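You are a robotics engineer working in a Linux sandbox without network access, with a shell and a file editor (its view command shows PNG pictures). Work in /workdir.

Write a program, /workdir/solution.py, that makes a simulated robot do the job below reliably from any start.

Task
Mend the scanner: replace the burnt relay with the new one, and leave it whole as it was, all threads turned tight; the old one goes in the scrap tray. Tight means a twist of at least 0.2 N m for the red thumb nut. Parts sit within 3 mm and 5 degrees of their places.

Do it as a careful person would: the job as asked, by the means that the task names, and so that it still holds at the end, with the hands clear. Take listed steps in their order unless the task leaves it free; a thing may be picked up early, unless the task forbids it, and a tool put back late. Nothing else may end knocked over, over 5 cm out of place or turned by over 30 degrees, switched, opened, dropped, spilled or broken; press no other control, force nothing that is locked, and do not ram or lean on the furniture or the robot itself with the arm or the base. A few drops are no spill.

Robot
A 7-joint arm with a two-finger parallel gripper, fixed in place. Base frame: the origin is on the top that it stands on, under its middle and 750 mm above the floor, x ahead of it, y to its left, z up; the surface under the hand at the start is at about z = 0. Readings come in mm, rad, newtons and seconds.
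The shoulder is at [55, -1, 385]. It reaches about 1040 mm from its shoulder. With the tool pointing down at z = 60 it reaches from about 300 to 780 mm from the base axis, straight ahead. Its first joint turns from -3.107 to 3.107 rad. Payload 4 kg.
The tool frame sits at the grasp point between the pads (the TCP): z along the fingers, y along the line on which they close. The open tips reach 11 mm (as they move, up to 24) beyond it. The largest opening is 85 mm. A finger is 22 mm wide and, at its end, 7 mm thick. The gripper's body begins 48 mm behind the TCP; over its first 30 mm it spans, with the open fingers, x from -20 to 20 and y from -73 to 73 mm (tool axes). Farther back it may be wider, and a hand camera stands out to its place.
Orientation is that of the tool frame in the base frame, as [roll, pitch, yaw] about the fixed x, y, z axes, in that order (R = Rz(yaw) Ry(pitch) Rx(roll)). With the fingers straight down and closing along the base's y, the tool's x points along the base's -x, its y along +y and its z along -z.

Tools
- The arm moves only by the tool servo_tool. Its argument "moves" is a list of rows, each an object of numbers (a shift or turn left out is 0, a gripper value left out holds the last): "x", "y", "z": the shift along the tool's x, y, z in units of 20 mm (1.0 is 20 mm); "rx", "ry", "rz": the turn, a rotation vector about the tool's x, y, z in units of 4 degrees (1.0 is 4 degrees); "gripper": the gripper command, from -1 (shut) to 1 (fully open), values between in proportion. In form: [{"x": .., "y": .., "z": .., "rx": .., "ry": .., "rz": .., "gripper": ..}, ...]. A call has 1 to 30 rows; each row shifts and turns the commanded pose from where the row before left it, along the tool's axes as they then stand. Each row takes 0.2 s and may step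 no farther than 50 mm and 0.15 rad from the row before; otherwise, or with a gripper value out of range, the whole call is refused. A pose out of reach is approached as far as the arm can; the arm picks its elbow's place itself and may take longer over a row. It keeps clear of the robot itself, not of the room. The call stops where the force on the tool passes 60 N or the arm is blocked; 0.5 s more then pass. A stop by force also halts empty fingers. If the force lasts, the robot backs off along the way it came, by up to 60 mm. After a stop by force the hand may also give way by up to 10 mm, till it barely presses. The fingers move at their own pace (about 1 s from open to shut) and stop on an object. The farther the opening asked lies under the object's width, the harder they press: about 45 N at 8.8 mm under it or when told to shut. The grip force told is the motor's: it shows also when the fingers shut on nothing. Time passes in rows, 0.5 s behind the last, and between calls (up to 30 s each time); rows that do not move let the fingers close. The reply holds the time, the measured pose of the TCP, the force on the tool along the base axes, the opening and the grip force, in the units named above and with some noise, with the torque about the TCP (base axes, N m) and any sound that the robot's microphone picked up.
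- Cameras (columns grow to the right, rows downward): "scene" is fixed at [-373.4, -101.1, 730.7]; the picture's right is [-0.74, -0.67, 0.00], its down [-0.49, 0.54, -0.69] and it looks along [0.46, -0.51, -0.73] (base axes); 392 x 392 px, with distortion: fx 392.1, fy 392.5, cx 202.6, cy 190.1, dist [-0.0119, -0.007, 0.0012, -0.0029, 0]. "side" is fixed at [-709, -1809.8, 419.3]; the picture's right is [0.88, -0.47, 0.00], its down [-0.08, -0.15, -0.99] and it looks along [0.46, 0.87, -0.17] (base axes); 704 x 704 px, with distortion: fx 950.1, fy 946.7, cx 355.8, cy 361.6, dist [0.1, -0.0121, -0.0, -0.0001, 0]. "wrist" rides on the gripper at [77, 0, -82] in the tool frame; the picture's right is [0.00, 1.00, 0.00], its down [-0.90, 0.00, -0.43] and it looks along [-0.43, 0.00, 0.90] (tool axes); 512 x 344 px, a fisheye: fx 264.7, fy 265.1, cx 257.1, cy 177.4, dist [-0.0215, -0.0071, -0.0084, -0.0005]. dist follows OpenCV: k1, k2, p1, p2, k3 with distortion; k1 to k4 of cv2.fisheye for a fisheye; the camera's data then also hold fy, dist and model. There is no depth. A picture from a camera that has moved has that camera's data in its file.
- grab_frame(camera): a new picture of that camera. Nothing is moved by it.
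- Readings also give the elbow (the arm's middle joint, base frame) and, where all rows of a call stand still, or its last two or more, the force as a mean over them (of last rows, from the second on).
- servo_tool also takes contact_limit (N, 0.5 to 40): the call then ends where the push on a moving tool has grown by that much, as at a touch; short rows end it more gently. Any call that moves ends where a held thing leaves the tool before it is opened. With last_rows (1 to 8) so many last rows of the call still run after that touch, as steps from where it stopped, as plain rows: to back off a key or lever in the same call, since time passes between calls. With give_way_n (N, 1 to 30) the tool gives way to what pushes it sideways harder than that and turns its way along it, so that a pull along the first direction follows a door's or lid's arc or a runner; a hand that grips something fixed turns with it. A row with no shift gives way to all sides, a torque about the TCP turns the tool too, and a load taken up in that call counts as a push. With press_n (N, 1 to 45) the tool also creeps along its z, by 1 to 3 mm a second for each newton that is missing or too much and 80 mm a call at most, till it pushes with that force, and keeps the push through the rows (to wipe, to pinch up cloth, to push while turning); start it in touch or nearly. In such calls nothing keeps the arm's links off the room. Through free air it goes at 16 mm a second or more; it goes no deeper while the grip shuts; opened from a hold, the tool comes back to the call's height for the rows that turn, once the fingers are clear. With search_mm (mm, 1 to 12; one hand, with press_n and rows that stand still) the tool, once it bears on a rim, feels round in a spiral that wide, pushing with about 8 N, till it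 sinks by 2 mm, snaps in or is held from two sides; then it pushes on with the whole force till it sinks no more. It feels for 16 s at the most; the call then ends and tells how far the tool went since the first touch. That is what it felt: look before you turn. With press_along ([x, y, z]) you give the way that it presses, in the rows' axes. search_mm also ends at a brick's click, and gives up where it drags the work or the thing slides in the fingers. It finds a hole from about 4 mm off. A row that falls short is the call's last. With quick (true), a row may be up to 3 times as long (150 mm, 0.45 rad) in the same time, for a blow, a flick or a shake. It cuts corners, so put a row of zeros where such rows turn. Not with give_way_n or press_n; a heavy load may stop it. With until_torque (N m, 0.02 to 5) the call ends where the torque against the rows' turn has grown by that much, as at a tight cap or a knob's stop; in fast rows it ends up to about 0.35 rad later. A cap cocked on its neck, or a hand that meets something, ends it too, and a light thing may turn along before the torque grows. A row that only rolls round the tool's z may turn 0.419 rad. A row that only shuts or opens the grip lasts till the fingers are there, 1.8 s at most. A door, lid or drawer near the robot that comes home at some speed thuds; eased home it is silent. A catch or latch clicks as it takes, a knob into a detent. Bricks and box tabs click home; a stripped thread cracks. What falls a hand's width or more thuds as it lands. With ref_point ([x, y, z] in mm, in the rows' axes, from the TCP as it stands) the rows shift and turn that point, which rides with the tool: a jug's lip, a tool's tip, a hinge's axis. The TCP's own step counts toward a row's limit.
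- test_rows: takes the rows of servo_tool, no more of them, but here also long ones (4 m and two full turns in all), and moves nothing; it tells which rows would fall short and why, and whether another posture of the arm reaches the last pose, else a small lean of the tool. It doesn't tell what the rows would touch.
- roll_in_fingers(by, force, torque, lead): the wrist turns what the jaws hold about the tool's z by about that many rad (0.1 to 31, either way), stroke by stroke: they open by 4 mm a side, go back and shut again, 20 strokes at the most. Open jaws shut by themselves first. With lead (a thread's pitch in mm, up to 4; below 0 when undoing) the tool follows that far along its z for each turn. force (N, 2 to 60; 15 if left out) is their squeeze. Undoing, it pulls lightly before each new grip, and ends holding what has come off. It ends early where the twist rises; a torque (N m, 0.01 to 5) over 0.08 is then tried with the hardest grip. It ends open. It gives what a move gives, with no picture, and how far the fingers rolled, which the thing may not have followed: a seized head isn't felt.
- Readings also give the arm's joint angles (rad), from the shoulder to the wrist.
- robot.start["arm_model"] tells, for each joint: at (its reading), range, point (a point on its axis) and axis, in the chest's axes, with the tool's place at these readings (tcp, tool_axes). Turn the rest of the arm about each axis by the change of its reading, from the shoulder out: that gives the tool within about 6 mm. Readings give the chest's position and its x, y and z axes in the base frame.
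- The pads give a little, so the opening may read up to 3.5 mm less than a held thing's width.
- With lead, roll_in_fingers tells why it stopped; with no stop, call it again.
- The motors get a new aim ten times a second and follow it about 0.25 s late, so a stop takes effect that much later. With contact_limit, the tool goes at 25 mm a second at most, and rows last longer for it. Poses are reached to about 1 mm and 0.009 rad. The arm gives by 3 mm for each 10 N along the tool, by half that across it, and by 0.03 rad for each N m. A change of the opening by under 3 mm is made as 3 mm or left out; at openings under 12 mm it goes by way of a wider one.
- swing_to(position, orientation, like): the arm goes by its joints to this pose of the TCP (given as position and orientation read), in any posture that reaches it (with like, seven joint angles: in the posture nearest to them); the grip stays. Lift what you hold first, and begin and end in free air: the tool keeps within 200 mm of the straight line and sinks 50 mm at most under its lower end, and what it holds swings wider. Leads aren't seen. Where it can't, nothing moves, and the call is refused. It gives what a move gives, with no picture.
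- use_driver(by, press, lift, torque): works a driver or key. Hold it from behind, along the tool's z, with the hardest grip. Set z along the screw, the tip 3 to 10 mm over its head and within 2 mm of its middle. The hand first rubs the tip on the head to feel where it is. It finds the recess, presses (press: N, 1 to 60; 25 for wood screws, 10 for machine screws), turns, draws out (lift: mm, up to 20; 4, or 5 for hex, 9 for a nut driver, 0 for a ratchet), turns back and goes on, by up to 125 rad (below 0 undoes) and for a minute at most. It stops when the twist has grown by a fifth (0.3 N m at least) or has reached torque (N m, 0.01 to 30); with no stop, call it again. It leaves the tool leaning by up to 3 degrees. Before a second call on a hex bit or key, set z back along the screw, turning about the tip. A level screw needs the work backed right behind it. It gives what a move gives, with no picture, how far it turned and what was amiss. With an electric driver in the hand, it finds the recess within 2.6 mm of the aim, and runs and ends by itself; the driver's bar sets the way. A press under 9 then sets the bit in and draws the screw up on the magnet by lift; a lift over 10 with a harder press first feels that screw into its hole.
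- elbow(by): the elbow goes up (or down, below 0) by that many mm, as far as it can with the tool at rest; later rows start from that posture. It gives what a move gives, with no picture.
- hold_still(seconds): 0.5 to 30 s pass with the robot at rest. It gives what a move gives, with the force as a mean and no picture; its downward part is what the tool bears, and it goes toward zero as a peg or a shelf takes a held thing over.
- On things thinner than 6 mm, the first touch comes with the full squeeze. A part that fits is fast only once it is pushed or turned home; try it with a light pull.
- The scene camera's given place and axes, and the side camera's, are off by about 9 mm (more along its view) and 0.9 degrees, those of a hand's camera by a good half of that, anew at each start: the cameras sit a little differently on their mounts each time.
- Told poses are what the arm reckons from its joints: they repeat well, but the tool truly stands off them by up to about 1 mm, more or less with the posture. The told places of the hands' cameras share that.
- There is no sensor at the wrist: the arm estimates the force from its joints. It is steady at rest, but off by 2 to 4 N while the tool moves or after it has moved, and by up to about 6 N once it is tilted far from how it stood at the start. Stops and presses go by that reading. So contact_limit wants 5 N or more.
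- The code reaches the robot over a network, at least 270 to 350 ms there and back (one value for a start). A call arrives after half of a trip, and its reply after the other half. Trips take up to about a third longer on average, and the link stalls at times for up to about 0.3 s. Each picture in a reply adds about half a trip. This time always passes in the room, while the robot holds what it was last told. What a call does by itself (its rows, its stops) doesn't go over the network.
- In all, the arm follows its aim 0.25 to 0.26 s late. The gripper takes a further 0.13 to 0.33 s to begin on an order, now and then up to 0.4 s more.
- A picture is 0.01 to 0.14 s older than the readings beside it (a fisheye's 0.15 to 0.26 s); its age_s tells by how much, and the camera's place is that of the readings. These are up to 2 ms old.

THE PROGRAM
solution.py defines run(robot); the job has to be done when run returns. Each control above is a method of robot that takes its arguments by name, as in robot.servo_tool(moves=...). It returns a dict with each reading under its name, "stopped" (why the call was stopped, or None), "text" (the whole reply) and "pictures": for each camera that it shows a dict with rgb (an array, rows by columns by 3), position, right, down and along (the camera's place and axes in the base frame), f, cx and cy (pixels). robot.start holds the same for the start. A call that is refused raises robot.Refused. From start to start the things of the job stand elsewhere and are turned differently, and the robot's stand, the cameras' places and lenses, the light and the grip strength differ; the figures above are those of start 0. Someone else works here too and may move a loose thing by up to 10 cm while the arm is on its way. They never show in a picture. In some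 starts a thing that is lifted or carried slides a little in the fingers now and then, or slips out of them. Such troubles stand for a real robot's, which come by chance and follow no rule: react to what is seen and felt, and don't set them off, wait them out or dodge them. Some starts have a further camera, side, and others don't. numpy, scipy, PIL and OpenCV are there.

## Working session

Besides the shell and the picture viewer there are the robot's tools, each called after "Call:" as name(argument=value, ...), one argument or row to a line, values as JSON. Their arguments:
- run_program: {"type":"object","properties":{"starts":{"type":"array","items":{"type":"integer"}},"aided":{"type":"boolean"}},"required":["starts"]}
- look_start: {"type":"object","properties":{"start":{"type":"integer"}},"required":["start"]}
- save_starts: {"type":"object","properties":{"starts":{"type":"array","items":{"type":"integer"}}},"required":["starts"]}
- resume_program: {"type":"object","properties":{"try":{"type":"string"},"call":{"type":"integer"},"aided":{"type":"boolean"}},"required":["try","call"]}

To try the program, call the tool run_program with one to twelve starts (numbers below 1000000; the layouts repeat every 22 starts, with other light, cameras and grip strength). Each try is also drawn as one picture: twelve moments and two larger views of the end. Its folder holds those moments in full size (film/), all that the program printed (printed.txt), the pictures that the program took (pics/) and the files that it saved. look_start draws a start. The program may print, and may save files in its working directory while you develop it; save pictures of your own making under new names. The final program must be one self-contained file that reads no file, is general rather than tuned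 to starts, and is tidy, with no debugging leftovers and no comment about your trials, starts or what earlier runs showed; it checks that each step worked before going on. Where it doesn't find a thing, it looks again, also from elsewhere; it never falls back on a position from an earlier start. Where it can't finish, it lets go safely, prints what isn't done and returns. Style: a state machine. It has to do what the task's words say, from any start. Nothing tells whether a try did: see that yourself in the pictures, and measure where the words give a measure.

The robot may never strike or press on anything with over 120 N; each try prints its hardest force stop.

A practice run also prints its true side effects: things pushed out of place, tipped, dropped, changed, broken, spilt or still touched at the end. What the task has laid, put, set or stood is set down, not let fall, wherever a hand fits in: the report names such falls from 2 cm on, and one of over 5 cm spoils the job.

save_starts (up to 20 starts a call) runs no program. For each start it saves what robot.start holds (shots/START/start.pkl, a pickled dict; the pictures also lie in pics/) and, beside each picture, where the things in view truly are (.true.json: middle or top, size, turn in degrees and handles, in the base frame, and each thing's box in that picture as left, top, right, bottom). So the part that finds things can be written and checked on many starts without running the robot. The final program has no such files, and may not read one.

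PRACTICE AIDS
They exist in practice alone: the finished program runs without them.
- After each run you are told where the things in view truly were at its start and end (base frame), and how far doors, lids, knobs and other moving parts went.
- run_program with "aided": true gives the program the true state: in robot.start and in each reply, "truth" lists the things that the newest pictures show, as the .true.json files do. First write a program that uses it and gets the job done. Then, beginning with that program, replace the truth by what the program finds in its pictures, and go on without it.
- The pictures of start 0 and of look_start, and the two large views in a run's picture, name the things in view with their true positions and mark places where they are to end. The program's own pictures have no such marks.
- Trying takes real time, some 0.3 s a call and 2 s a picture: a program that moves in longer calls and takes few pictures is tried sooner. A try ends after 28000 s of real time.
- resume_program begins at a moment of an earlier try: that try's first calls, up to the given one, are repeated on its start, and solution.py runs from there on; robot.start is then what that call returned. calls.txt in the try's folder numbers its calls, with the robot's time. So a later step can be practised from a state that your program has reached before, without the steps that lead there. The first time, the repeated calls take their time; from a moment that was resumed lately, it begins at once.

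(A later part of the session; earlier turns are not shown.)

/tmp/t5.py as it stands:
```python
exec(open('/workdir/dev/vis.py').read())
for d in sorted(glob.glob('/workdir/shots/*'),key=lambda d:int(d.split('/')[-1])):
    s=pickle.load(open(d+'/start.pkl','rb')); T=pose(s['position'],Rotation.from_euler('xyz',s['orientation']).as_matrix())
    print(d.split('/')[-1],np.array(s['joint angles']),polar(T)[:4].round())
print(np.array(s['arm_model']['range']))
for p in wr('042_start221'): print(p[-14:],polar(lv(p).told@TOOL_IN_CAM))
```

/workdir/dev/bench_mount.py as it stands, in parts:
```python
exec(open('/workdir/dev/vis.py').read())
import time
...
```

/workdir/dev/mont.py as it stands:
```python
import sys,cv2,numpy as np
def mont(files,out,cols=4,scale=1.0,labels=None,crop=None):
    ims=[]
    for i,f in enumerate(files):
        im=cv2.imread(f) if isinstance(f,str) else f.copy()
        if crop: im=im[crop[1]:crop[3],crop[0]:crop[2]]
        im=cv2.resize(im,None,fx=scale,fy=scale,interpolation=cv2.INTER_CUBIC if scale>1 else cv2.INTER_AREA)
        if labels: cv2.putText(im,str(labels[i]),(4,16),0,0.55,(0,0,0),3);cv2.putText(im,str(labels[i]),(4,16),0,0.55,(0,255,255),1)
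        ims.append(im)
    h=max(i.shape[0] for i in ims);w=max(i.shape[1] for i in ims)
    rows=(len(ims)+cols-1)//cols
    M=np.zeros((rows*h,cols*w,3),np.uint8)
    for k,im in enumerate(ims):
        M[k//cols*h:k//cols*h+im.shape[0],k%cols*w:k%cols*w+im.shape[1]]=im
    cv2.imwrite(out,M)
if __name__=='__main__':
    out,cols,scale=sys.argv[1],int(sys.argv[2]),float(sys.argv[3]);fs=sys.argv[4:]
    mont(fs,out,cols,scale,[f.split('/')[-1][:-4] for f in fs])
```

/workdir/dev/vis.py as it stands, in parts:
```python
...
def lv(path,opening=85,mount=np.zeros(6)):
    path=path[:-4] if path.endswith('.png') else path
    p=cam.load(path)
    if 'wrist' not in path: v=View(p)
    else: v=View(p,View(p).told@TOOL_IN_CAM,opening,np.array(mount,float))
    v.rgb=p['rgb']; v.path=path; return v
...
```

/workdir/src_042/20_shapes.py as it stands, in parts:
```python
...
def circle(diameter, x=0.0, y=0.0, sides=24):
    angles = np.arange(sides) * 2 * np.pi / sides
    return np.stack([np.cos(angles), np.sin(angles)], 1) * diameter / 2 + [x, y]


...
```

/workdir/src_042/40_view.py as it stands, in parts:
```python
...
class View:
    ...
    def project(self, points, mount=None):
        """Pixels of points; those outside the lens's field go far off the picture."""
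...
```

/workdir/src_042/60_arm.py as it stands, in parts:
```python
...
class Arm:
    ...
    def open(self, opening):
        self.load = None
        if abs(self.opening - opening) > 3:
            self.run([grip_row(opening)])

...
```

```bash
cd /workdir && python /tmp/t5.py | awk '$1>200' | head -24; python dev/mont.py /tmp/a.png 2 1.0 shots/221/pics/000_side.png shots/221/pics/000_scene.png
```

```text
221 [ 2.47  0.34  0.34  1.77 -0.12  1.06  1.05] [127. 410. 317.  53.]
223 [-0.44  0.45  0.34  1.43 -0.15  1.3  -2.35] [ -38.  480.  368. -142.]
287 [ 1.27  0.35 -0.07  1.53  0.03  1.27  1.8 ] [ 76. 441. 378. 104.]
301 [-0.49  0.52 -1.17  1.52  0.49  1.42  2.44] [ 14. 422. 397. 166.]
302 [ 1.2   0.44 -0.1   1.56  0.04  1.14  1.84] [ 72. 463. 326. 108.]
309 [ 1.34  0.53 -1.25  1.6   0.51  1.38  0.49] [123. 405. 387.  57.]
323 [ 1.28  0.37 -0.05  1.51  0.02  1.26  1.8 ] [ 76. 451. 373. 104.]
324 [ 1.66  0.54 -0.54  1.5   0.29  1.18  0.89] [115. 481. 319.  65.]
331 [ 1.57  0.47 -0.12  1.52  0.06  1.16  1.44] [ 95. 475. 326.  85.]
346 [ 1.72  0.55 -0.4   1.55  0.23  1.09  0.97] [113. 481. 293.  67.]
353 [ 1.02  0.28 -0.08  1.64  0.02  1.22  2.04] [ 62. 411. 372. 118.]
368 [ 1.04  0.38 -0.14  1.68  0.06  1.09  1.94] [ 66. 432. 321. 114.]
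375 [ 0.77  0.34 -0.06  1.49  0.02  1.31  2.31] [ 47. 444. 391. 133.]
390 [ 1.54  0.43 -0.14  1.72  0.07  0.99  1.44] [ 94. 436. 287.  86.]
397 [ 1.2   0.33 -0.06  1.54  0.02  1.27  1.88] [ 71. 437. 381. 109.]
412 [ 0.38  0.48 -0.29  1.36  0.14  1.31  2.46] [ 32. 492. 370. 148.]
419 [ 1.69  0.43 -0.09  1.51  0.04  1.21  1.35] [100. 467. 347.  80.]
434 [ 1.63  0.5  -0.49  1.58  0.25  1.12  0.96] [112. 461. 312.  68.]
441 [ 2.5   0.26  0.33  1.59 -0.09  1.3   0.98] [129. 412. 397.  51.]
456 [ 1.7   0.4  -0.07  1.41  0.03  1.33  1.36] [101. 467. 391.  80.]
463 [ 1.16  0.34 -0.1   1.57  0.03  1.23  1.88] [ 70. 436. 365. 110.]
485 [ 1.75  0.6  -0.57  1.38  0.33  1.26  0.8 ] [119. 508. 329.  61.]
[[-3.05  3.05]
 [-2.2   2.2 ]
```

View /tmp/a.png

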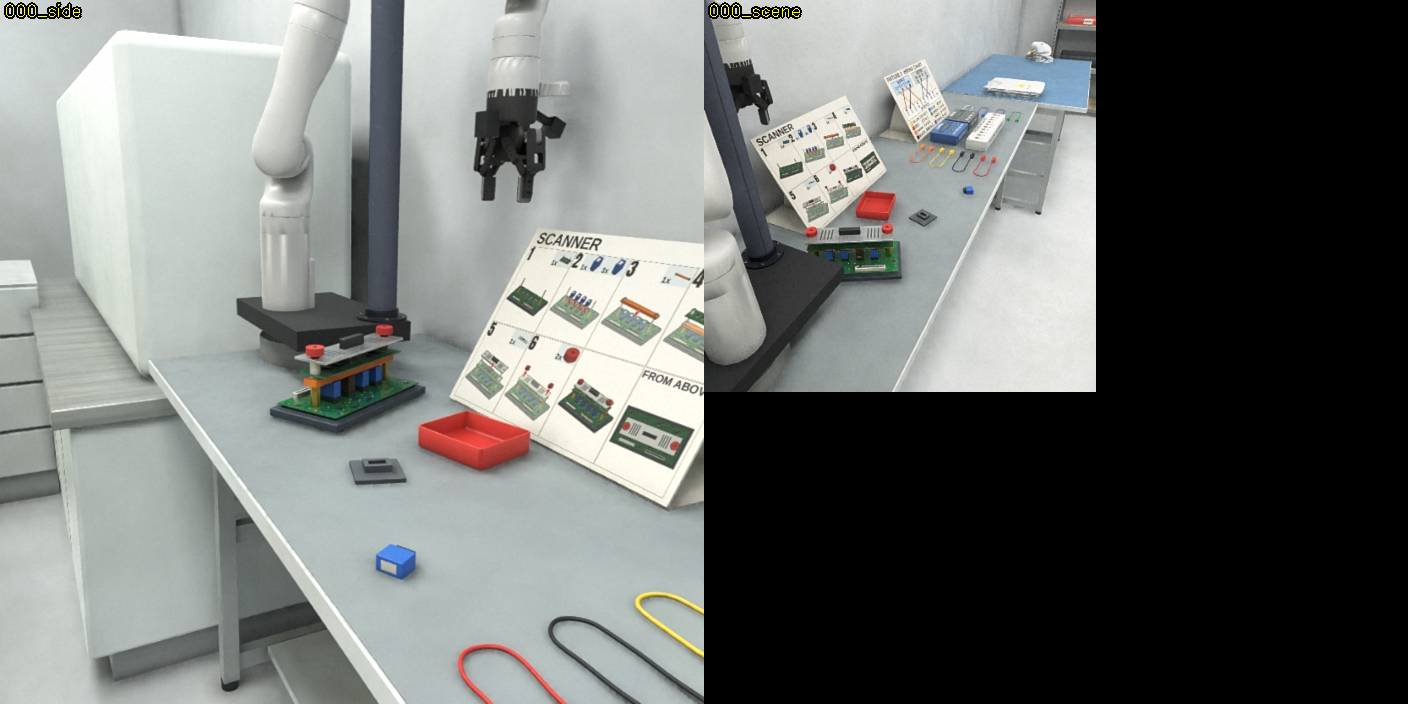

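```bash
cd /workdir && cat > /tmp/t6.py <<'E'
exec(open('/workdir/dev/vis.py').read())
ims=[]
for n,c in ((0,'side'),(441,'side'),(309,'side'),(17,'side'),(3,'side'),(5,'side')):
    p=f'/workdir/shots/{n}/pics/000_{c}.png'
    if not os.path.exists(p): continue
    v=lv(p); im=v.rgb[:,:,::-1].copy()
    for z in range(100,1300,100):
        u=v.project(np.array([[-50,168,z]],float))[0]; cv2.circle(im,tuple(u.astype(int).tolist()),2,(0,0,255),-1); cv2.putText(im,str(z),(int(u[0])+8,int(u[1])),0,.4,(0,0,255))
    ims.append(im)
mont(ims,'/tmp/a.png',3,0.75)
E
python /tmp/t6.py
```

```text
(no output)
```

View /tmp/a.png

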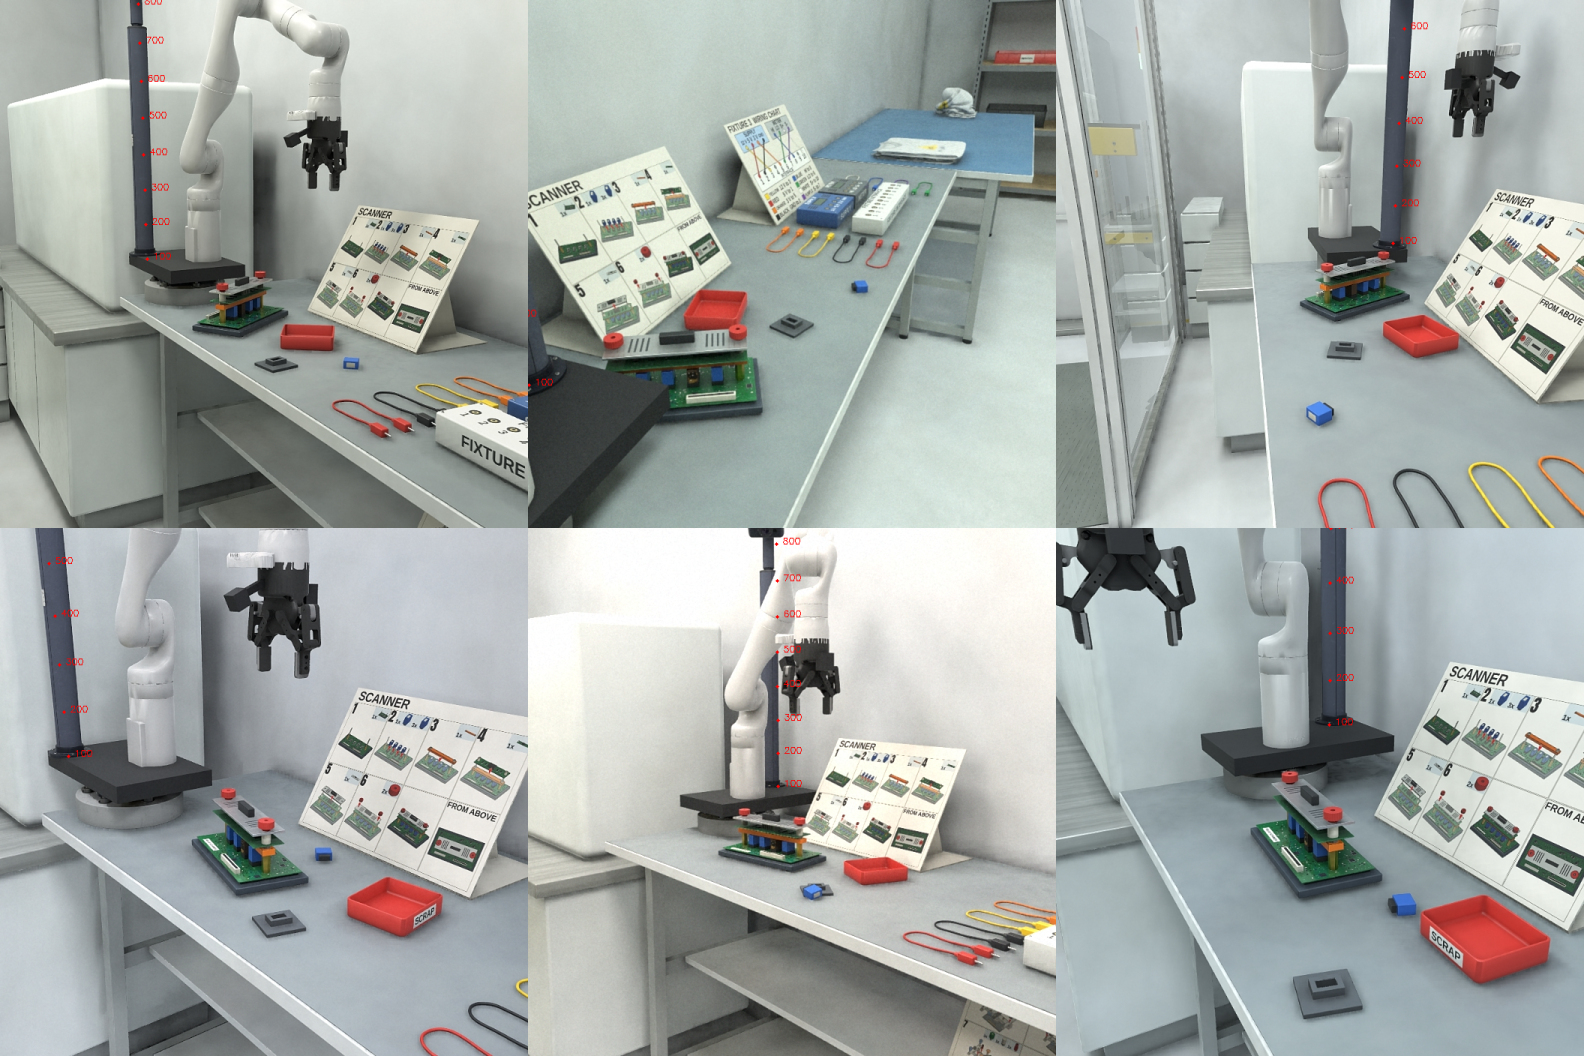

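```bash
cd /workdir && wc -l src/*.py && cat src/80_job.py
```

```text
  100 src/10_head.py
  119 src/20_shapes.py
  171 src/30_models.py
  153 src/40_view.py
  180 src/50_find.py
  362 src/60_arm.py
  165 src/70_plan.py
  740 src/80_job.py
 1990 total
# ---------------------------------------------------------------- the job

SURE = 0.55         # share of a shape's borders that a picture has to confirm
THREAD = 6.0        # turns, and mm, from the start of a post's thread to the nut's seat
TIGHT = 0.4         # N m
MOST_STEPS = 220


class Job:
    """A state machine: each state is a method that does one step, checks it and returns the next."""

    def __init__(self, robot):
        self.robot, self.arm = robot, Arm(robot)
        self.stand, self.wall = Thing('stand', STAND, np.eye(4)), Thing('wall', WALL)
        self.scanner, self.leaflet = Thing('scanner', CHASSIS), Thing('leaflet', LEAFLET)
        self.tray, self.holder = Thing('scrap tray', TRAY), Thing('relay holder', HOLDER)
        self.nuts = [Part(f'{name} thumb nut', NUT, NUT_KIND, flat(x, 0, 0, NUT_SEAT))
                     for name, x in zip(('first', 'second'), POSTS)]
        self.plates = [Part('shield plate', SHIELD, SHIELD_KIND, flat(0, 0, 0, 91)),
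                       Part('driver board', DRIVER, DRIVER_KIND, flat(0, 0, 0, 71)),
                       Part('hold-down bar', BAR, BAR_KIND, flat(0, 0, 0, 55))]
        self.relays = [Part('relay', BURNT_RELAY, RELAY_KIND, flat(x, 0, 0, SOCKET_FLOOR)) for x in SOCKETS]
        self.new = Part('new relay', GOOD_RELAY, RELAY_KIND, None)
        self.parts = self.plates + self.nuts + self.relays + [self.new]
        self.burnt = self.bench = self.part = None
        self.high_views, self.low_views, self.failed_grasps, self.laid_askew = [], [], [], []
        self.tight, self.regrip = set(self.nuts), False
        self.troubles = collections.Counter()

    def run(self):
        state, steps = self.find_scanner, 0
        while state:
            steps += 1
            if steps == MOST_STEPS:
                state = self.give_up
            try:
                state = state()
            except (Trouble, ValueError, self.robot.Refused) as trouble:
                state = self.after_trouble(state, trouble)

    # What is known

    def things(self, *without):
        things = [self.stand, self.wall, self.scanner, self.leaflet, self.tray, self.holder]
        things += [part for part in self.parts if part.where != LOST]
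        return [thing for thing in things if thing.place is not None and thing not in without]

    def room(self, *without):
        return Room(self.things(self.arm.load, *without))

    def fitted(self):
        return [part for part in self.parts if part.where == FITTED]

    def opening_up(self):
        return self.burnt is None or self.burnt.where == FITTED

    def to_come_off(self):
        return [part for part in self.plates + self.nuts if part.where == FITTED and self.opening_up()]

    def put_scanner(self, place):
        self.scanner.place = place
        for part in self.fitted():
            part.place = place @ part.seat

    def scanner_shape(self, whole):
        """The scanner as it now is; unless whole, only the edges that have no play count."""
        shape = Shape().add(CHASSIS)
        for part in self.fitted():
            shape.add(part.shape, part.seat, part.shape is GOOD_RELAY or (whole and part.kind is not RELAY_KIND))
        return shape

    def visible_shape(self, part):
        """A part's shape, without the edges that do not show against the scanner's green board."""
        return DRIVER_ON_GREEN if part.shape is DRIVER and apart(part.place, self.scanner.place) < 30 else part.shape

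    def spots_for(self, parts, *without):
        for margin in (16, 9, 4):
            laid = lay_out(self.bench, parts, self.things(self.arm.load, *without), self.scanner.middle, margin)
            if laid is not None:
                return laid
        raise Trouble('no room on the bench')

    # Looking

    def travel(self, tool, *without):
        self.arm.travel(tool, self.room(*without))

    def look_from(self, point, height, twisted, degrees=0.0):
        """A view from over a point, or from the nearest pose that is clear."""
        room, around = self.room(), azimuth(point)
        for rise, share, out in itertools.product((0, 30, 60, 100, 150), (1, 0.5), (670, 620)):
            spot = ARM_AXIS + unit(around) * np.clip(radius(point), 290, out) + UP * (height + rise)
            tool = pose(spot, down(around + twisted * share, degrees))
            if strain(tool) < 0 and room.clearance([tool], self.arm.balls()) > 15:
                self.arm.travel(tool, room)
                return self.arm.look()
        raise Trouble('no clear place to look from')

    def overview(self, around, attempt):
        """Two views from high up that take in the bench; each attempt is from somewhere else."""
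        aside = (0, 1, -1)[attempt % 3]
        return [self.look_from(ARM_AXIS + unit(around + 9 * aside) * out, 335, 30 * aside, 15) for out in (560, 330)]

    def could_lie(self, thing, others):
        """A test of a thing's pose: before the leaflet and inside nothing else; a plate may hang over the edge."""
        room, overhang = Room(others), 30 if thing in self.plates else 6

        def allowed(place):
            if thing is self.leaflet:
                return apply(inverse(place), self.scanner.middle)[1] < -50
            before_leaflet = -apply(inverse(self.leaflet.place), apply(place, thing.shape.middle))[1]
            to_things, to_bench = room.gaps(place, thing.shape.balls)
            core = room.clearance([place], np.append(thing.shape.middle, 0)[None])
            return 0 < before_leaflet < 450 and core > 1 and to_things.min() > -6 and to_bench.min() > -overhang

        return allowed

    def spot(self, thing, views, centre, span, close=False):
        """Look for a thing in some views; tells whether it was found."""
        small = [part for part in self.nuts + [self.new] if part.where == LOOSE]
        others = self.things(thing, *(small if thing in self.plates else []))
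        views, allowed = [view.behind(others) for view in views], self.could_lie(thing, others)
        rests, play = (tumbles(thing.shape), (10, 10, 112)) if close and thing.askew else (thing.rests, ())
        found = {shape: locate(views, shape, rests, centre, span, allowed, *play, hunch=thing.place)
                 for shape in ((BURNT_RELAY, BURNT_ON_GREEN) if thing is self.burnt else (thing.shape,))}
        thing.shape = max(found, key=lambda shape: found[shape][1])
        place, quality = found[thing.shape]
        if quality < (SURE if close else SURE - 0.1):
            return False
        if thing.shape is NUT:
            place = place @ flat(0, 0, bearing(place[2]) + 90)
        elif thing is not self.leaflet:
            place = facing_like(place, thing.place)
        thing.place = place
        if thing.askew and -6 < thing.bottom < 3.5:
            thing.place = shifted(place, -UP * thing.bottom)
        return True

    def look_closely(self, thing, point):
        """Measure a thing near a point from two sides or, if it may be askew, from four; tells whether it is there."""
        height = 170 if thing.where == LOST else thing.top + 90
        if thing.askew:
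            twists = np.copysign(1, twist(self.arm.tool)) * np.array([135, 45, -45, -135])
            views = [self.look_from(point + 60 * unit(azimuth(point) + twisted), height, twisted) for twisted in twists]
        else:
            first = np.copysign(50, twist(self.arm.tool))
            views = [self.look_from(point, height, twisted) for twisted in (first, -first)]
        return self.spot(thing, views, point, 130, close=True)

    def find(self, thing):
        """Bring a loose thing's place up to date, looking ever more widely."""
        if thing.place is not None and self.look_closely(thing, thing.middle):
            return
        around = azimuth(self.scanner.middle)
        for attempt, along in enumerate((0, -90, 90)):
            spotted = self.spot(thing, self.overview(around, attempt), ARM_AXIS + unit(around) * 500, 400)
            if spotted and self.look_closely(thing, thing.middle):
                return
            if thing.where == LOST and self.look_closely(thing, apply(self.scanner.place, along * ALONG)):
                return
        raise Trouble(f'the {thing.name} is nowhere to be seen')

    def scanner_views(self):
        """Views of the scanner from above or, with a plate in the way, from beside it."""
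        place, middle = self.scanner.place, self.scanner.middle
        along = wrap(bearing(place[:, 0]) - azimuth(middle), 180)
        if self.arm.load in self.plates:
            side = np.sign(apply(inverse(place), self.arm.tool[:3, 3])[1]) * 130 * place[:3, 1]
            points = [middle + side, middle - side]
            stations = [(point, wrap(bearing(place[:, 0]) - azimuth(point), 180)) for point in points]
        else:
            stations = [(middle, along), (middle, along - np.copysign(90, along))]
        for point, twisted in stations:
            yield self.look_from(point, 170, twisted)

    def measure_scanner(self, count=1):
        """Make sure where the scanner stands, from at least so many views; gives the views."""
        views, before = [], self.scanner.place
        for view in self.scanner_views():
            views.append(view.behind(self.things(self.scanner, *self.fitted())))
            place, quality = fit(views, self.scanner_shape(False), before, [3, 3, 0, 0, 0, 2])
            moved = np.linalg.norm(apply(place, CHASSIS.corners) - apply(before, CHASSIS.corners), axis=1).max()
            if len(views) >= count and quality > SURE and moved < 1.5:
                if not self.arm.load:
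                    self.put_scanner(place)
                return views
        if quality < SURE + 0.1 or moved > 3:
            place, quality = locate(views, self.scanner_shape(True), UPRIGHT, before[:3, 3], 160, hunch=place)
            if quality < SURE - 0.1:
                raise Trouble('the scanner is not where it was')
        self.put_scanner(facing_like(place, before))
        return views

    def height_over_seat(self, part, views):
        """How far a part stands over its seat, by the pictures; None unless they show it squarely there."""
        views = [view.behind([other for other in self.fitted() if other is not part]) for view in views]
        seat, play = self.scanner.place @ part.seat, [0, 0, 3, 0, 0, 0] if part in self.nuts else [1, 1, 3, 3, 3, 2]
        fits = [fit(views, self.visible_shape(part), shifted(seat, UP * rise), play) for rise in (0, 3, 6)]
        place, quality = max(fits, key=lambda found: found[1])
        shift, vector = difference(seat, place)
        square = np.linalg.norm(shift[:2]) < 2.5 and np.linalg.norm(vector) < np.radians(3)
        return shift[2] if square and quality > SURE - 0.1 else None

    def measure_in_hand(self):
        """See how the held part sits in the fingers now; tells whether the picture shows it."""
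        arm, part = self.arm, self.arm.load
        view, tool, shape = arm.look(), arm.tool, self.visible_shape(part)
        spin = 0 if part in self.nuts else 0.5

        def slid(place):
            return np.linalg.norm(apply(place, shape.middle) - part.middle)

        def likelihood(found):
            return found[1] - 0.014 * slid(found[0]) - 0.001 * angle_between(found[0][:3, 2], part.place[:3, 2])

        place, quality = fit([view], shape, part.place, [1, 0.5, 0, 0.3, 0.5, spin], tool[:3, :3])
        if quality < SURE + 0.1 or slid(place) > 1.5:
            starts = (tool @ pose((slide, 0, sink), turn([0, np.radians(tip), 0])) @ part.in_hand
                      for slide, sink, tip in itertools.product(range(-16, 17, 4), (-4, 0, 4, 8), (-14, -7, 0, 7, 14)))
            fits = (fit([view], shape, start, [4, 0.5, 3, 0.5, 5, spin], tool[:3, :3]) for start in starts)
            confirmed = [found for found in fits if found[1] > SURE + 0.05]
            place, quality = max([(place, quality)] + confirmed, key=likelihood)
        if quality > SURE - 0.15:
            part.in_hand, part.place = inverse(tool) @ place, place
        return quality > SURE - 0.15

    def make_sure_of(self, thing):
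        """One more look from where the hand is: the thing must not have been moved meanwhile."""
        fitted = self.fitted() if thing is self.scanner else []
        shape = self.scanner_shape(True) if fitted else thing.shape
        view = self.arm.look().behind(self.things(thing, *fitted))
        place, quality = fit([view], shape, thing.place, [2, 2, 0, 0, 0, 1])
        if quality < SURE - 0.2 or apart(place, thing.place) > 4:
            raise Trouble(f'the {thing.name} is no longer where it was')

    # Handling

    def tool_for(self, place):
        return off_the_base(place @ inverse(self.arm.load.in_hand), self.arm.load.height)

    def reach_for(self, part, tool, opening):
        """Bring the open fingers down round a part, feeling the way."""
        arm = self.arm
        self.travel(backed(tool, 50))
        arm.open(opening)
        self.make_sure_of(self.scanner if part.where == FITTED else part)
        if arm.lower(backed(tool, 4)) > 3:
            raise Trouble(f'the fingers did not get down round the {part.name}')
        arm.steer(tool, 0.7)
        if part.where == LOOSE and part is not self.burnt:
            self.make_sure_of(part)

    def pick_up(self, part, grasp):
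        """Take a loose part and lift it clear of what it lay on."""
        arm = self.arm
        self.failed_grasps.append(part.place @ grasp.tool)
        self.reach_for(part, part.place @ grasp.tool, grasp.opening)
        arm.take(part, grasp.width)
        on_scanner = part.top > 35 and apart(part.place, self.scanner.place) < 200
        if not arm.draw_up(arm.height + (POST_TOP + 8 - part.bottom if on_scanner else 15), 15):
            self.let_go(LOST)
            raise Trouble(f'the {part.name} is caught on something')
        self.failed_grasps.clear()

    def push_out(self, part):
        """Push a part into the open with the shut fingers, if there is a way."""
        arm = self.arm
        for start, end in pushes(self.bench, part, self.room(part))[:1]:
            arm.open(0)
            self.travel(shifted(start, 45 * UP))
            if arm.lower(start) < 3:
                arm.feel(end, 10)
            arm.draw_up(arm.height + 45, 15)
        self.failed_grasps.clear()

    def has_failed(self, tool):
        """Whether a grasp like this one has just been tried in vain."""
        changes = (difference(failed, tool) for failed in self.failed_grasps)
        return any(np.linalg.norm(shift) < 3 and np.linalg.norm(vector) < 0.1 for shift, vector in changes)

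    def straight_grasps(self, part):
        """The grasps from straight above that the hand has room for, if a part stands upright on the bench."""
        if part.place[2, 2] < 0.99 or part.place[2, 3] > 2.5:
< truncated lines 294-438 >
....load
            if self.part is self.burnt:
                return self.scrap
            return self.lay_down if self.part.askew else self.park if self.opening_up() else self.mount
        if self.arm.wound_up:
            return self.unwind
        for self.part in sorted(self.parts, key=lambda part: part.where != LOST):
            if self.part.where == LOST:
                return self.search
            if self.part.where == LOOSE and self.part.askew:
                return self.set_right
        if self.opening_up():
            for self.part in self.nuts + self.plates:
                if self.part.where == FITTED:
                    return self.unscrew if self.part in self.nuts else self.lift_off
            self.part = self.burnt
            return self.lift_off if self.burnt else self.tell_burnt
        for self.part in [self.new] + self.plates[::-1] + self.nuts:
            if self.part.where == LOOSE:
                return self.fetch
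            if self.part in self.nuts and self.part not in self.tight:
                return self.screw_down
        self.part = None
        return self.inspect

    def unwind(self):
        """Rise into free air and swing the arm back into its usual posture."""
        arm = self.arm
        arm.glide(line(arm.tool, at_height(arm.tool, max(arm.height, 180)), 30))
        arm.glide(line(arm.tool, arm.tool @ pose(axes=turn(UP * arm.joints[6] / 2)), 30))
        arm.glide(line(arm.tool, at_height(arm.tool, 300), 30))
        arm.swing(from_polar(azimuth(self.scanner.middle), 430, 340, 0))
        if arm.wound_up:
            raise Trouble('the arm is still wound up')
        return self.choose

    def set_right(self):
        """See whether a part stands upright where it can be taken from above, and take it up if not."""
        part = self.part
        self.find(part)
        if part is not self.burnt and self.straight_grasps(part):
            part.askew, self.laid_askew = False, []
            return self.choose
        untried = (grasp for slack in (SLACK, SLACK / 2) for grasp in pinches(part, part.place, slack)
                   if not self.has_failed(part.place @ grasp.tool))
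        grasps = [grasp for grasp in untried if self.way_to(part.place @ grasp.tool, grasp.opening)]
        if not grasps:
            self.push_out(part)
            raise Trouble(f'the fingers could not get round the {part.name} where it lay')
        if part is self.burnt:
            self.pick_up(part, min(grasps, key=lambda grasp: awkwardness(part, part.place, grasp)))
        else:
            self.pick_up(part, self.plan_move(part, grasps)[0])
        return self.choose

    def lay_down(self):
        """Set the held part on the bench, as nearly upright as its grasp allows."""
        arm, part = self.arm, self.arm.load
        _, goal = self.plan_move(part, [Grasp(inverse(part.in_hand), arm.pinch, arm.pinch + SLACK)])
        self.leave_on_bench(goal)
        self.laid_askew.append(goal)
        return self.choose

    def unscrew(self):
        """Turn a nut until a light pull lifts it off its post."""
        arm, nut = self.arm, self.part
        self.measure_scanner()
        low, high = self.stroke_range(nut)
        self.reach_for(nut, self.over_nut(nut, (low + high) / 2, 0), nut.width + SLACK)
        self.tight.discard(nut)
        turns, step = 0.0, (high - low) / 360
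        while turns < 2 * THREAD:
            self.turn_back(nut, low, min(turns, THREAD))
            if self.stroke(nut, high - low, min(step, max(THREAD - turns, 0))):
                raise Trouble(f'the {nut.name} will not turn')
            turns += step
            if turns > THREAD - 0.5 and arm.draw_up(NUT_SEAT + THREAD + nut.height + 5, 8, step=1.5):
                nut.place = arm.tool @ inverse(upright_grasps(nut)[0].tool)
                arm.take(nut, nut.width)
                arm.draw_up(arm.height + 15, 10)
                return self.choose
        raise Trouble(f'the {nut.name} does not come off')

    def lift_off(self):
        """Lift a plate off the posts, or the burnt relay out of its socket."""
        arm, part = self.arm, self.part
        self.measure_scanner()
        room = self.room(self.scanner, *self.fitted())
        tools = [part.place @ grasp.tool for grasp in upright_grasps(part)]
        tool = min(tools, key=lambda tool: abs(twist(tool)) + 360 * (not room.admits(tool, part.width + SLACK)))
        self.reach_for(part, tool, part.width + SLACK)
        arm.take(part, part.width)
        clear = part.height + 8 + (POST_TOP if part in self.plates else self.relays[0].seat[2, 3] + 31)
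        if not arm.draw_up(clear, 15 if part in self.plates else 25):
            arm.lower(tool)
            self.let_go(FITTED)
            raise Trouble(f'the {part.name} is stuck')
        return self.choose

    def tell_burnt(self):
        """The burnt relay is the one that is not blue."""
        views = self.measure_scanner(2)
        rim = np.column_stack([rectangle(12.5, 22), np.full(4, 31)])
        blues = []
        for relay in self.relays:
            points = apply(relay.place, rim)
            colours = [view.colours(view.project(points)[None])[0][view.shows(points)] for view in views]
            blues.append(np.median(np.vstack(colours) @ BLUE))
        if min(blues) > 0.4 * sorted(blues)[1]:
            raise Trouble('no relay looks burnt')
        self.burnt = self.relays[int(np.argmin(blues))]
        self.burnt.name, self.new.seat = 'burnt relay', self.burnt.seat
        for relay in self.relays:
            relay.shape = BURNT_RELAY if relay is self.burnt else GOOD_RELAY
        return self.choose

    def park(self):
        """Lay the held part on the bench, leaving room for the plates that are still to come off."""
        part = self.arm.load
        parts = [other for other in self.parts if other is part or other in self.to_come_off()]
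        self.leave_on_bench(self.spots_for(parts)[parts.index(part)].place)
        return self.choose

    def scrap(self):
        """Set the burnt relay down in the scrap tray."""
        arm, relay, tray = self.arm, self.burnt, self.tray
        self.find(tray)
        around, out = azimuth(tray.middle), radius(tray.middle)
        for degrees, nearer in itertools.product((0, 15, 30), (0, 12, 24)):
            place = pose(axes=down(around, degrees)) @ relay.in_hand
            place = shifted(place, ARM_AXIS + unit(around) * (out - nearer) - apply(place, relay.shape.middle))
            place = shifted(place, UP * (4 - apply(place, relay.shape.corners)[:, 2].min()))
            if self.room(tray).admits(self.tool_for(place), relay.width + SLACK):
                break
        else:
            raise Trouble('the scrap tray is out of reach')
        if not self.set_down(place):
            raise Trouble("the burnt relay is not borne at the height of the tray's floor")
        self.make_sure_of(tray)
        self.let_go(SCRAPPED)
        arm.follow(line(arm.tool, shifted(arm.tool, UP * 45), 20))
        return self.choose

    def fetch(self):
        """Pick a part up from the bench to mount it."""
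        part = self.part
        grasps = self.straight_grasps(part) if self.look_closely(part, part.middle) else []
        if not grasps:
            part.askew = True
            return self.set_right

        def wrist_turn(grasp):
            seated = abs(twist(self.scanner.place @ part.seat @ grasp.tool))
            return abs(twist(part.place @ grasp.tool)) + 2 * seated * (part in self.plates)

        self.pick_up(part, min(grasps, key=wrist_turn))
        return self.choose

    def mount(self):
        """Put the held part over the posts, or into the socket, and lower it to its seat."""
        arm, part = self.arm, self.arm.load
        is_nut, is_relay = part in self.nuts, part is self.new
        self.measure_scanner()
        room = self.room(self.scanner, *self.fitted())

        def wrist_turn(spin):
            tool = self.tool_for(self.scanner.place @ part.seat @ flat(0, 0, spin))
            kept = 0 if is_nut or is_relay or spin == 0 else 180
            return abs(twist(tool)) + kept + 720 * (not room.admits(tool, part.width + SLACK))

        spin = min(part.kind.spins, key=wrist_turn)
        seat = self.scanner.place @ part.seat @ flat(0, 0, spin, THREAD if is_nut else 0)
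        entry = SOCKET_RIM if is_relay else POST_TOP
        self.travel(self.tool_for(at_height(seat, entry + (35 if is_relay else 20))))
        if not self.measure_in_hand():
            raise Trouble(f'the {part.name} sits oddly in the fingers')
        if arm.lower(self.tool_for(at_height(seat, entry + 8))) > 3:
            raise Trouble(f'the {part.name} met something on its way down')
        arm.steer(self.tool_for(at_height(seat, entry + 5)), 0.6)
        arm.steer(self.tool_for(at_height(seat, entry + 2.5)), 0.3)
        left = arm.lower(self.tool_for(at_height(seat, entry - 5)), step=2.5)
        if is_relay:
            home = arm.press(22)
            if not home:
                arm.wiggle_in(25, 4)
                home = 'snap' in arm.reply['text'] or arm.press(22)
        else:
            if left > 3:
                arm.wiggle_in(7, 3)
            for _ in range(2):
                if arm.lower(at_height(arm.tool, self.tool_for(seat)[2, 3]), beyond=4) < 2:
                    break
                arm.wiggle_in(7, 2)
        self.measure_in_hand()
        if not (is_relay and home) and (part.place[2, 3] > seat[2, 3] + 2 or apart(part.place, seat) > 2.5):
            raise Trouble(f'the {part.name} did not go down to its seat')
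        self.let_go(FITTED)
        self.put_scanner(self.scanner.place)
        return self.screw_down if is_nut else self.check_seat

    def check_seat(self):
        """See that the part just put in sits at its height."""
        part = self.part
        self.arm.follow(line(self.arm.tool, shifted(self.arm.tool, UP * 30), 15))
        over = self.height_over_seat(part, self.measure_scanner(2))
        if over is None or over > 2.4:
            part.where = LOST
            raise Trouble(f'the {part.name} is not seen on its seat')
        return self.choose

    def screw_down(self):
        """Run a nut down its thread and tighten it."""
        arm, nut = self.arm, self.part
        at_hand = apart(arm.tool, nut.place) < 5 and arm.height < NUT_SEAT + THREAD + nut.height + 5
        if not at_hand:
            self.measure_scanner()
        low, high = self.stroke_range(nut)
        if not at_hand:
            self.reach_for(nut, self.over_nut(nut, (low + high) / 2, 2.5), nut.width + SLACK)
        turns, step, tight = 0.0, (high - low) / 360, False
        while turns < THREAD + 4 and not tight:
            self.turn_back(nut, high, 2.5)
            turns += step
            if self.stroke(nut, low - high, -step - 0.5, until_torque=0.3) or turns > THREAD + 2:
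                self.turn_back(nut, (low + high) / 2, 1.5)
                tight = arm.twist_tight(TIGHT)
        arm.open(nut.width + SLACK)
        arm.follow(line(arm.tool, shifted(arm.tool, UP * 30), 15))
        over = self.height_over_seat(nut, self.measure_scanner(2))
        if over is None:
            nut.where = LOST
            raise Trouble(f'the {nut.name} is not seen on its post')
        if tight and over > 4.5:
            return self.unscrew
        if not tight or over > 1:
            raise Trouble(f'the {nut.name} is not tight yet')
        self.tight.add(nut)
        return self.choose

    def search(self):
        """Find a part that got away; a nut may have stayed on its post and the burnt relay may lie in the tray."""
        part = self.part
        part.askew, self.laid_askew = True, []
        self.find(part)
        part.where = LOOSE
        if part in self.nuts and apart(part.place, self.scanner.place @ part.seat) < 3 and part.bottom > NUT_SEAT - 4:
            part.where, part.askew = FITTED, False
            self.put_scanner(self.scanner.place)
        elif part is self.burnt and self.tray.place is not None and part.bottom < 10:
            if (np.abs(apply(inverse(self.tray.place), part.middle)[:2]) < 47).all():
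                part.where = SCRAPPED
        return self.choose

    def inspect(self):
        """Take a last look at the closed scanner and leave the hand clear above it."""
        views = self.measure_scanner(2)
        for self.part in self.nuts:
            over = self.height_over_seat(self.part, views)
            if over is None or over > 1.5:
                self.tight.discard(self.part)
                raise Trouble(f'the {self.part.name} is not down on the shield plate')
        self.travel(at_height(self.arm.tool, 250))
        print('Done: the new relay is in, the scanner is closed and the burnt relay is in the scrap tray.')
        return None

    def after_trouble(self, state, trouble):
        print(f'{state.__name__}: {trouble}')
        if state in (self.give_up, self.withdraw):
            return self.withdraw if state == self.give_up else self.report
        key = state.__name__, self.part
        self.troubles[key] += 1
        self.regrip = state == self.mount and self.troubles[key] % 2 == 0
        return self.give_up if self.troubles[key] > 5 or self.troubles.total() > 30 else self.back_off

    def back_off(self):
        """Get clear of whatever went wrong, then go on from what is known."""
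        arm = self.arm
        if not arm.load and self.part and arm.opening < self.part.width + SLACK - 3:
            arm.open(self.part.width + SLACK)
        over_scanner = self.scanner.place is not None and apart(arm.tool, self.scanner.place) < 110
        if arm.height < 200:
            arm.draw_up(max(arm.height + 20, 150 * over_scanner), 15)
        return self.park if self.regrip and arm.load else self.choose

    def give_up(self):
        """Lay what is held on a free spot."""
        if self.arm.load:
            self.arm.draw_up(self.arm.height + 40, 15)
            self.park()
        return self.withdraw

    def withdraw(self):
        """Lower whatever is still held until it is borne, let go and lift the hand clear."""
        arm = self.arm
        if arm.load:
            arm.lower(at_height(arm.tool, 10))
            self.let_go(LOOSE)
        arm.open(max(arm.opening, 45))
        arm.draw_up(max(arm.height, 200), 15)
        return self.report

    def report(self):
        undone = [f'the {part.name} is not in the scanner' for part in [self.new] + self.plates + self.nuts
                  if part.where != FITTED]
        undone += [f'the {nut.name} is not tight' for nut in self.nuts if nut.where == FITTED and nut not in self.tight]
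        if self.burnt is None or self.burnt.where != SCRAPPED:
            undone.append('the burnt relay is not in the scrap tray')
        print('Not finished: ' + '; '.join(undone or ['the last check failed']) + '.')
        return None


def run(robot):
    Job(robot).run()
```

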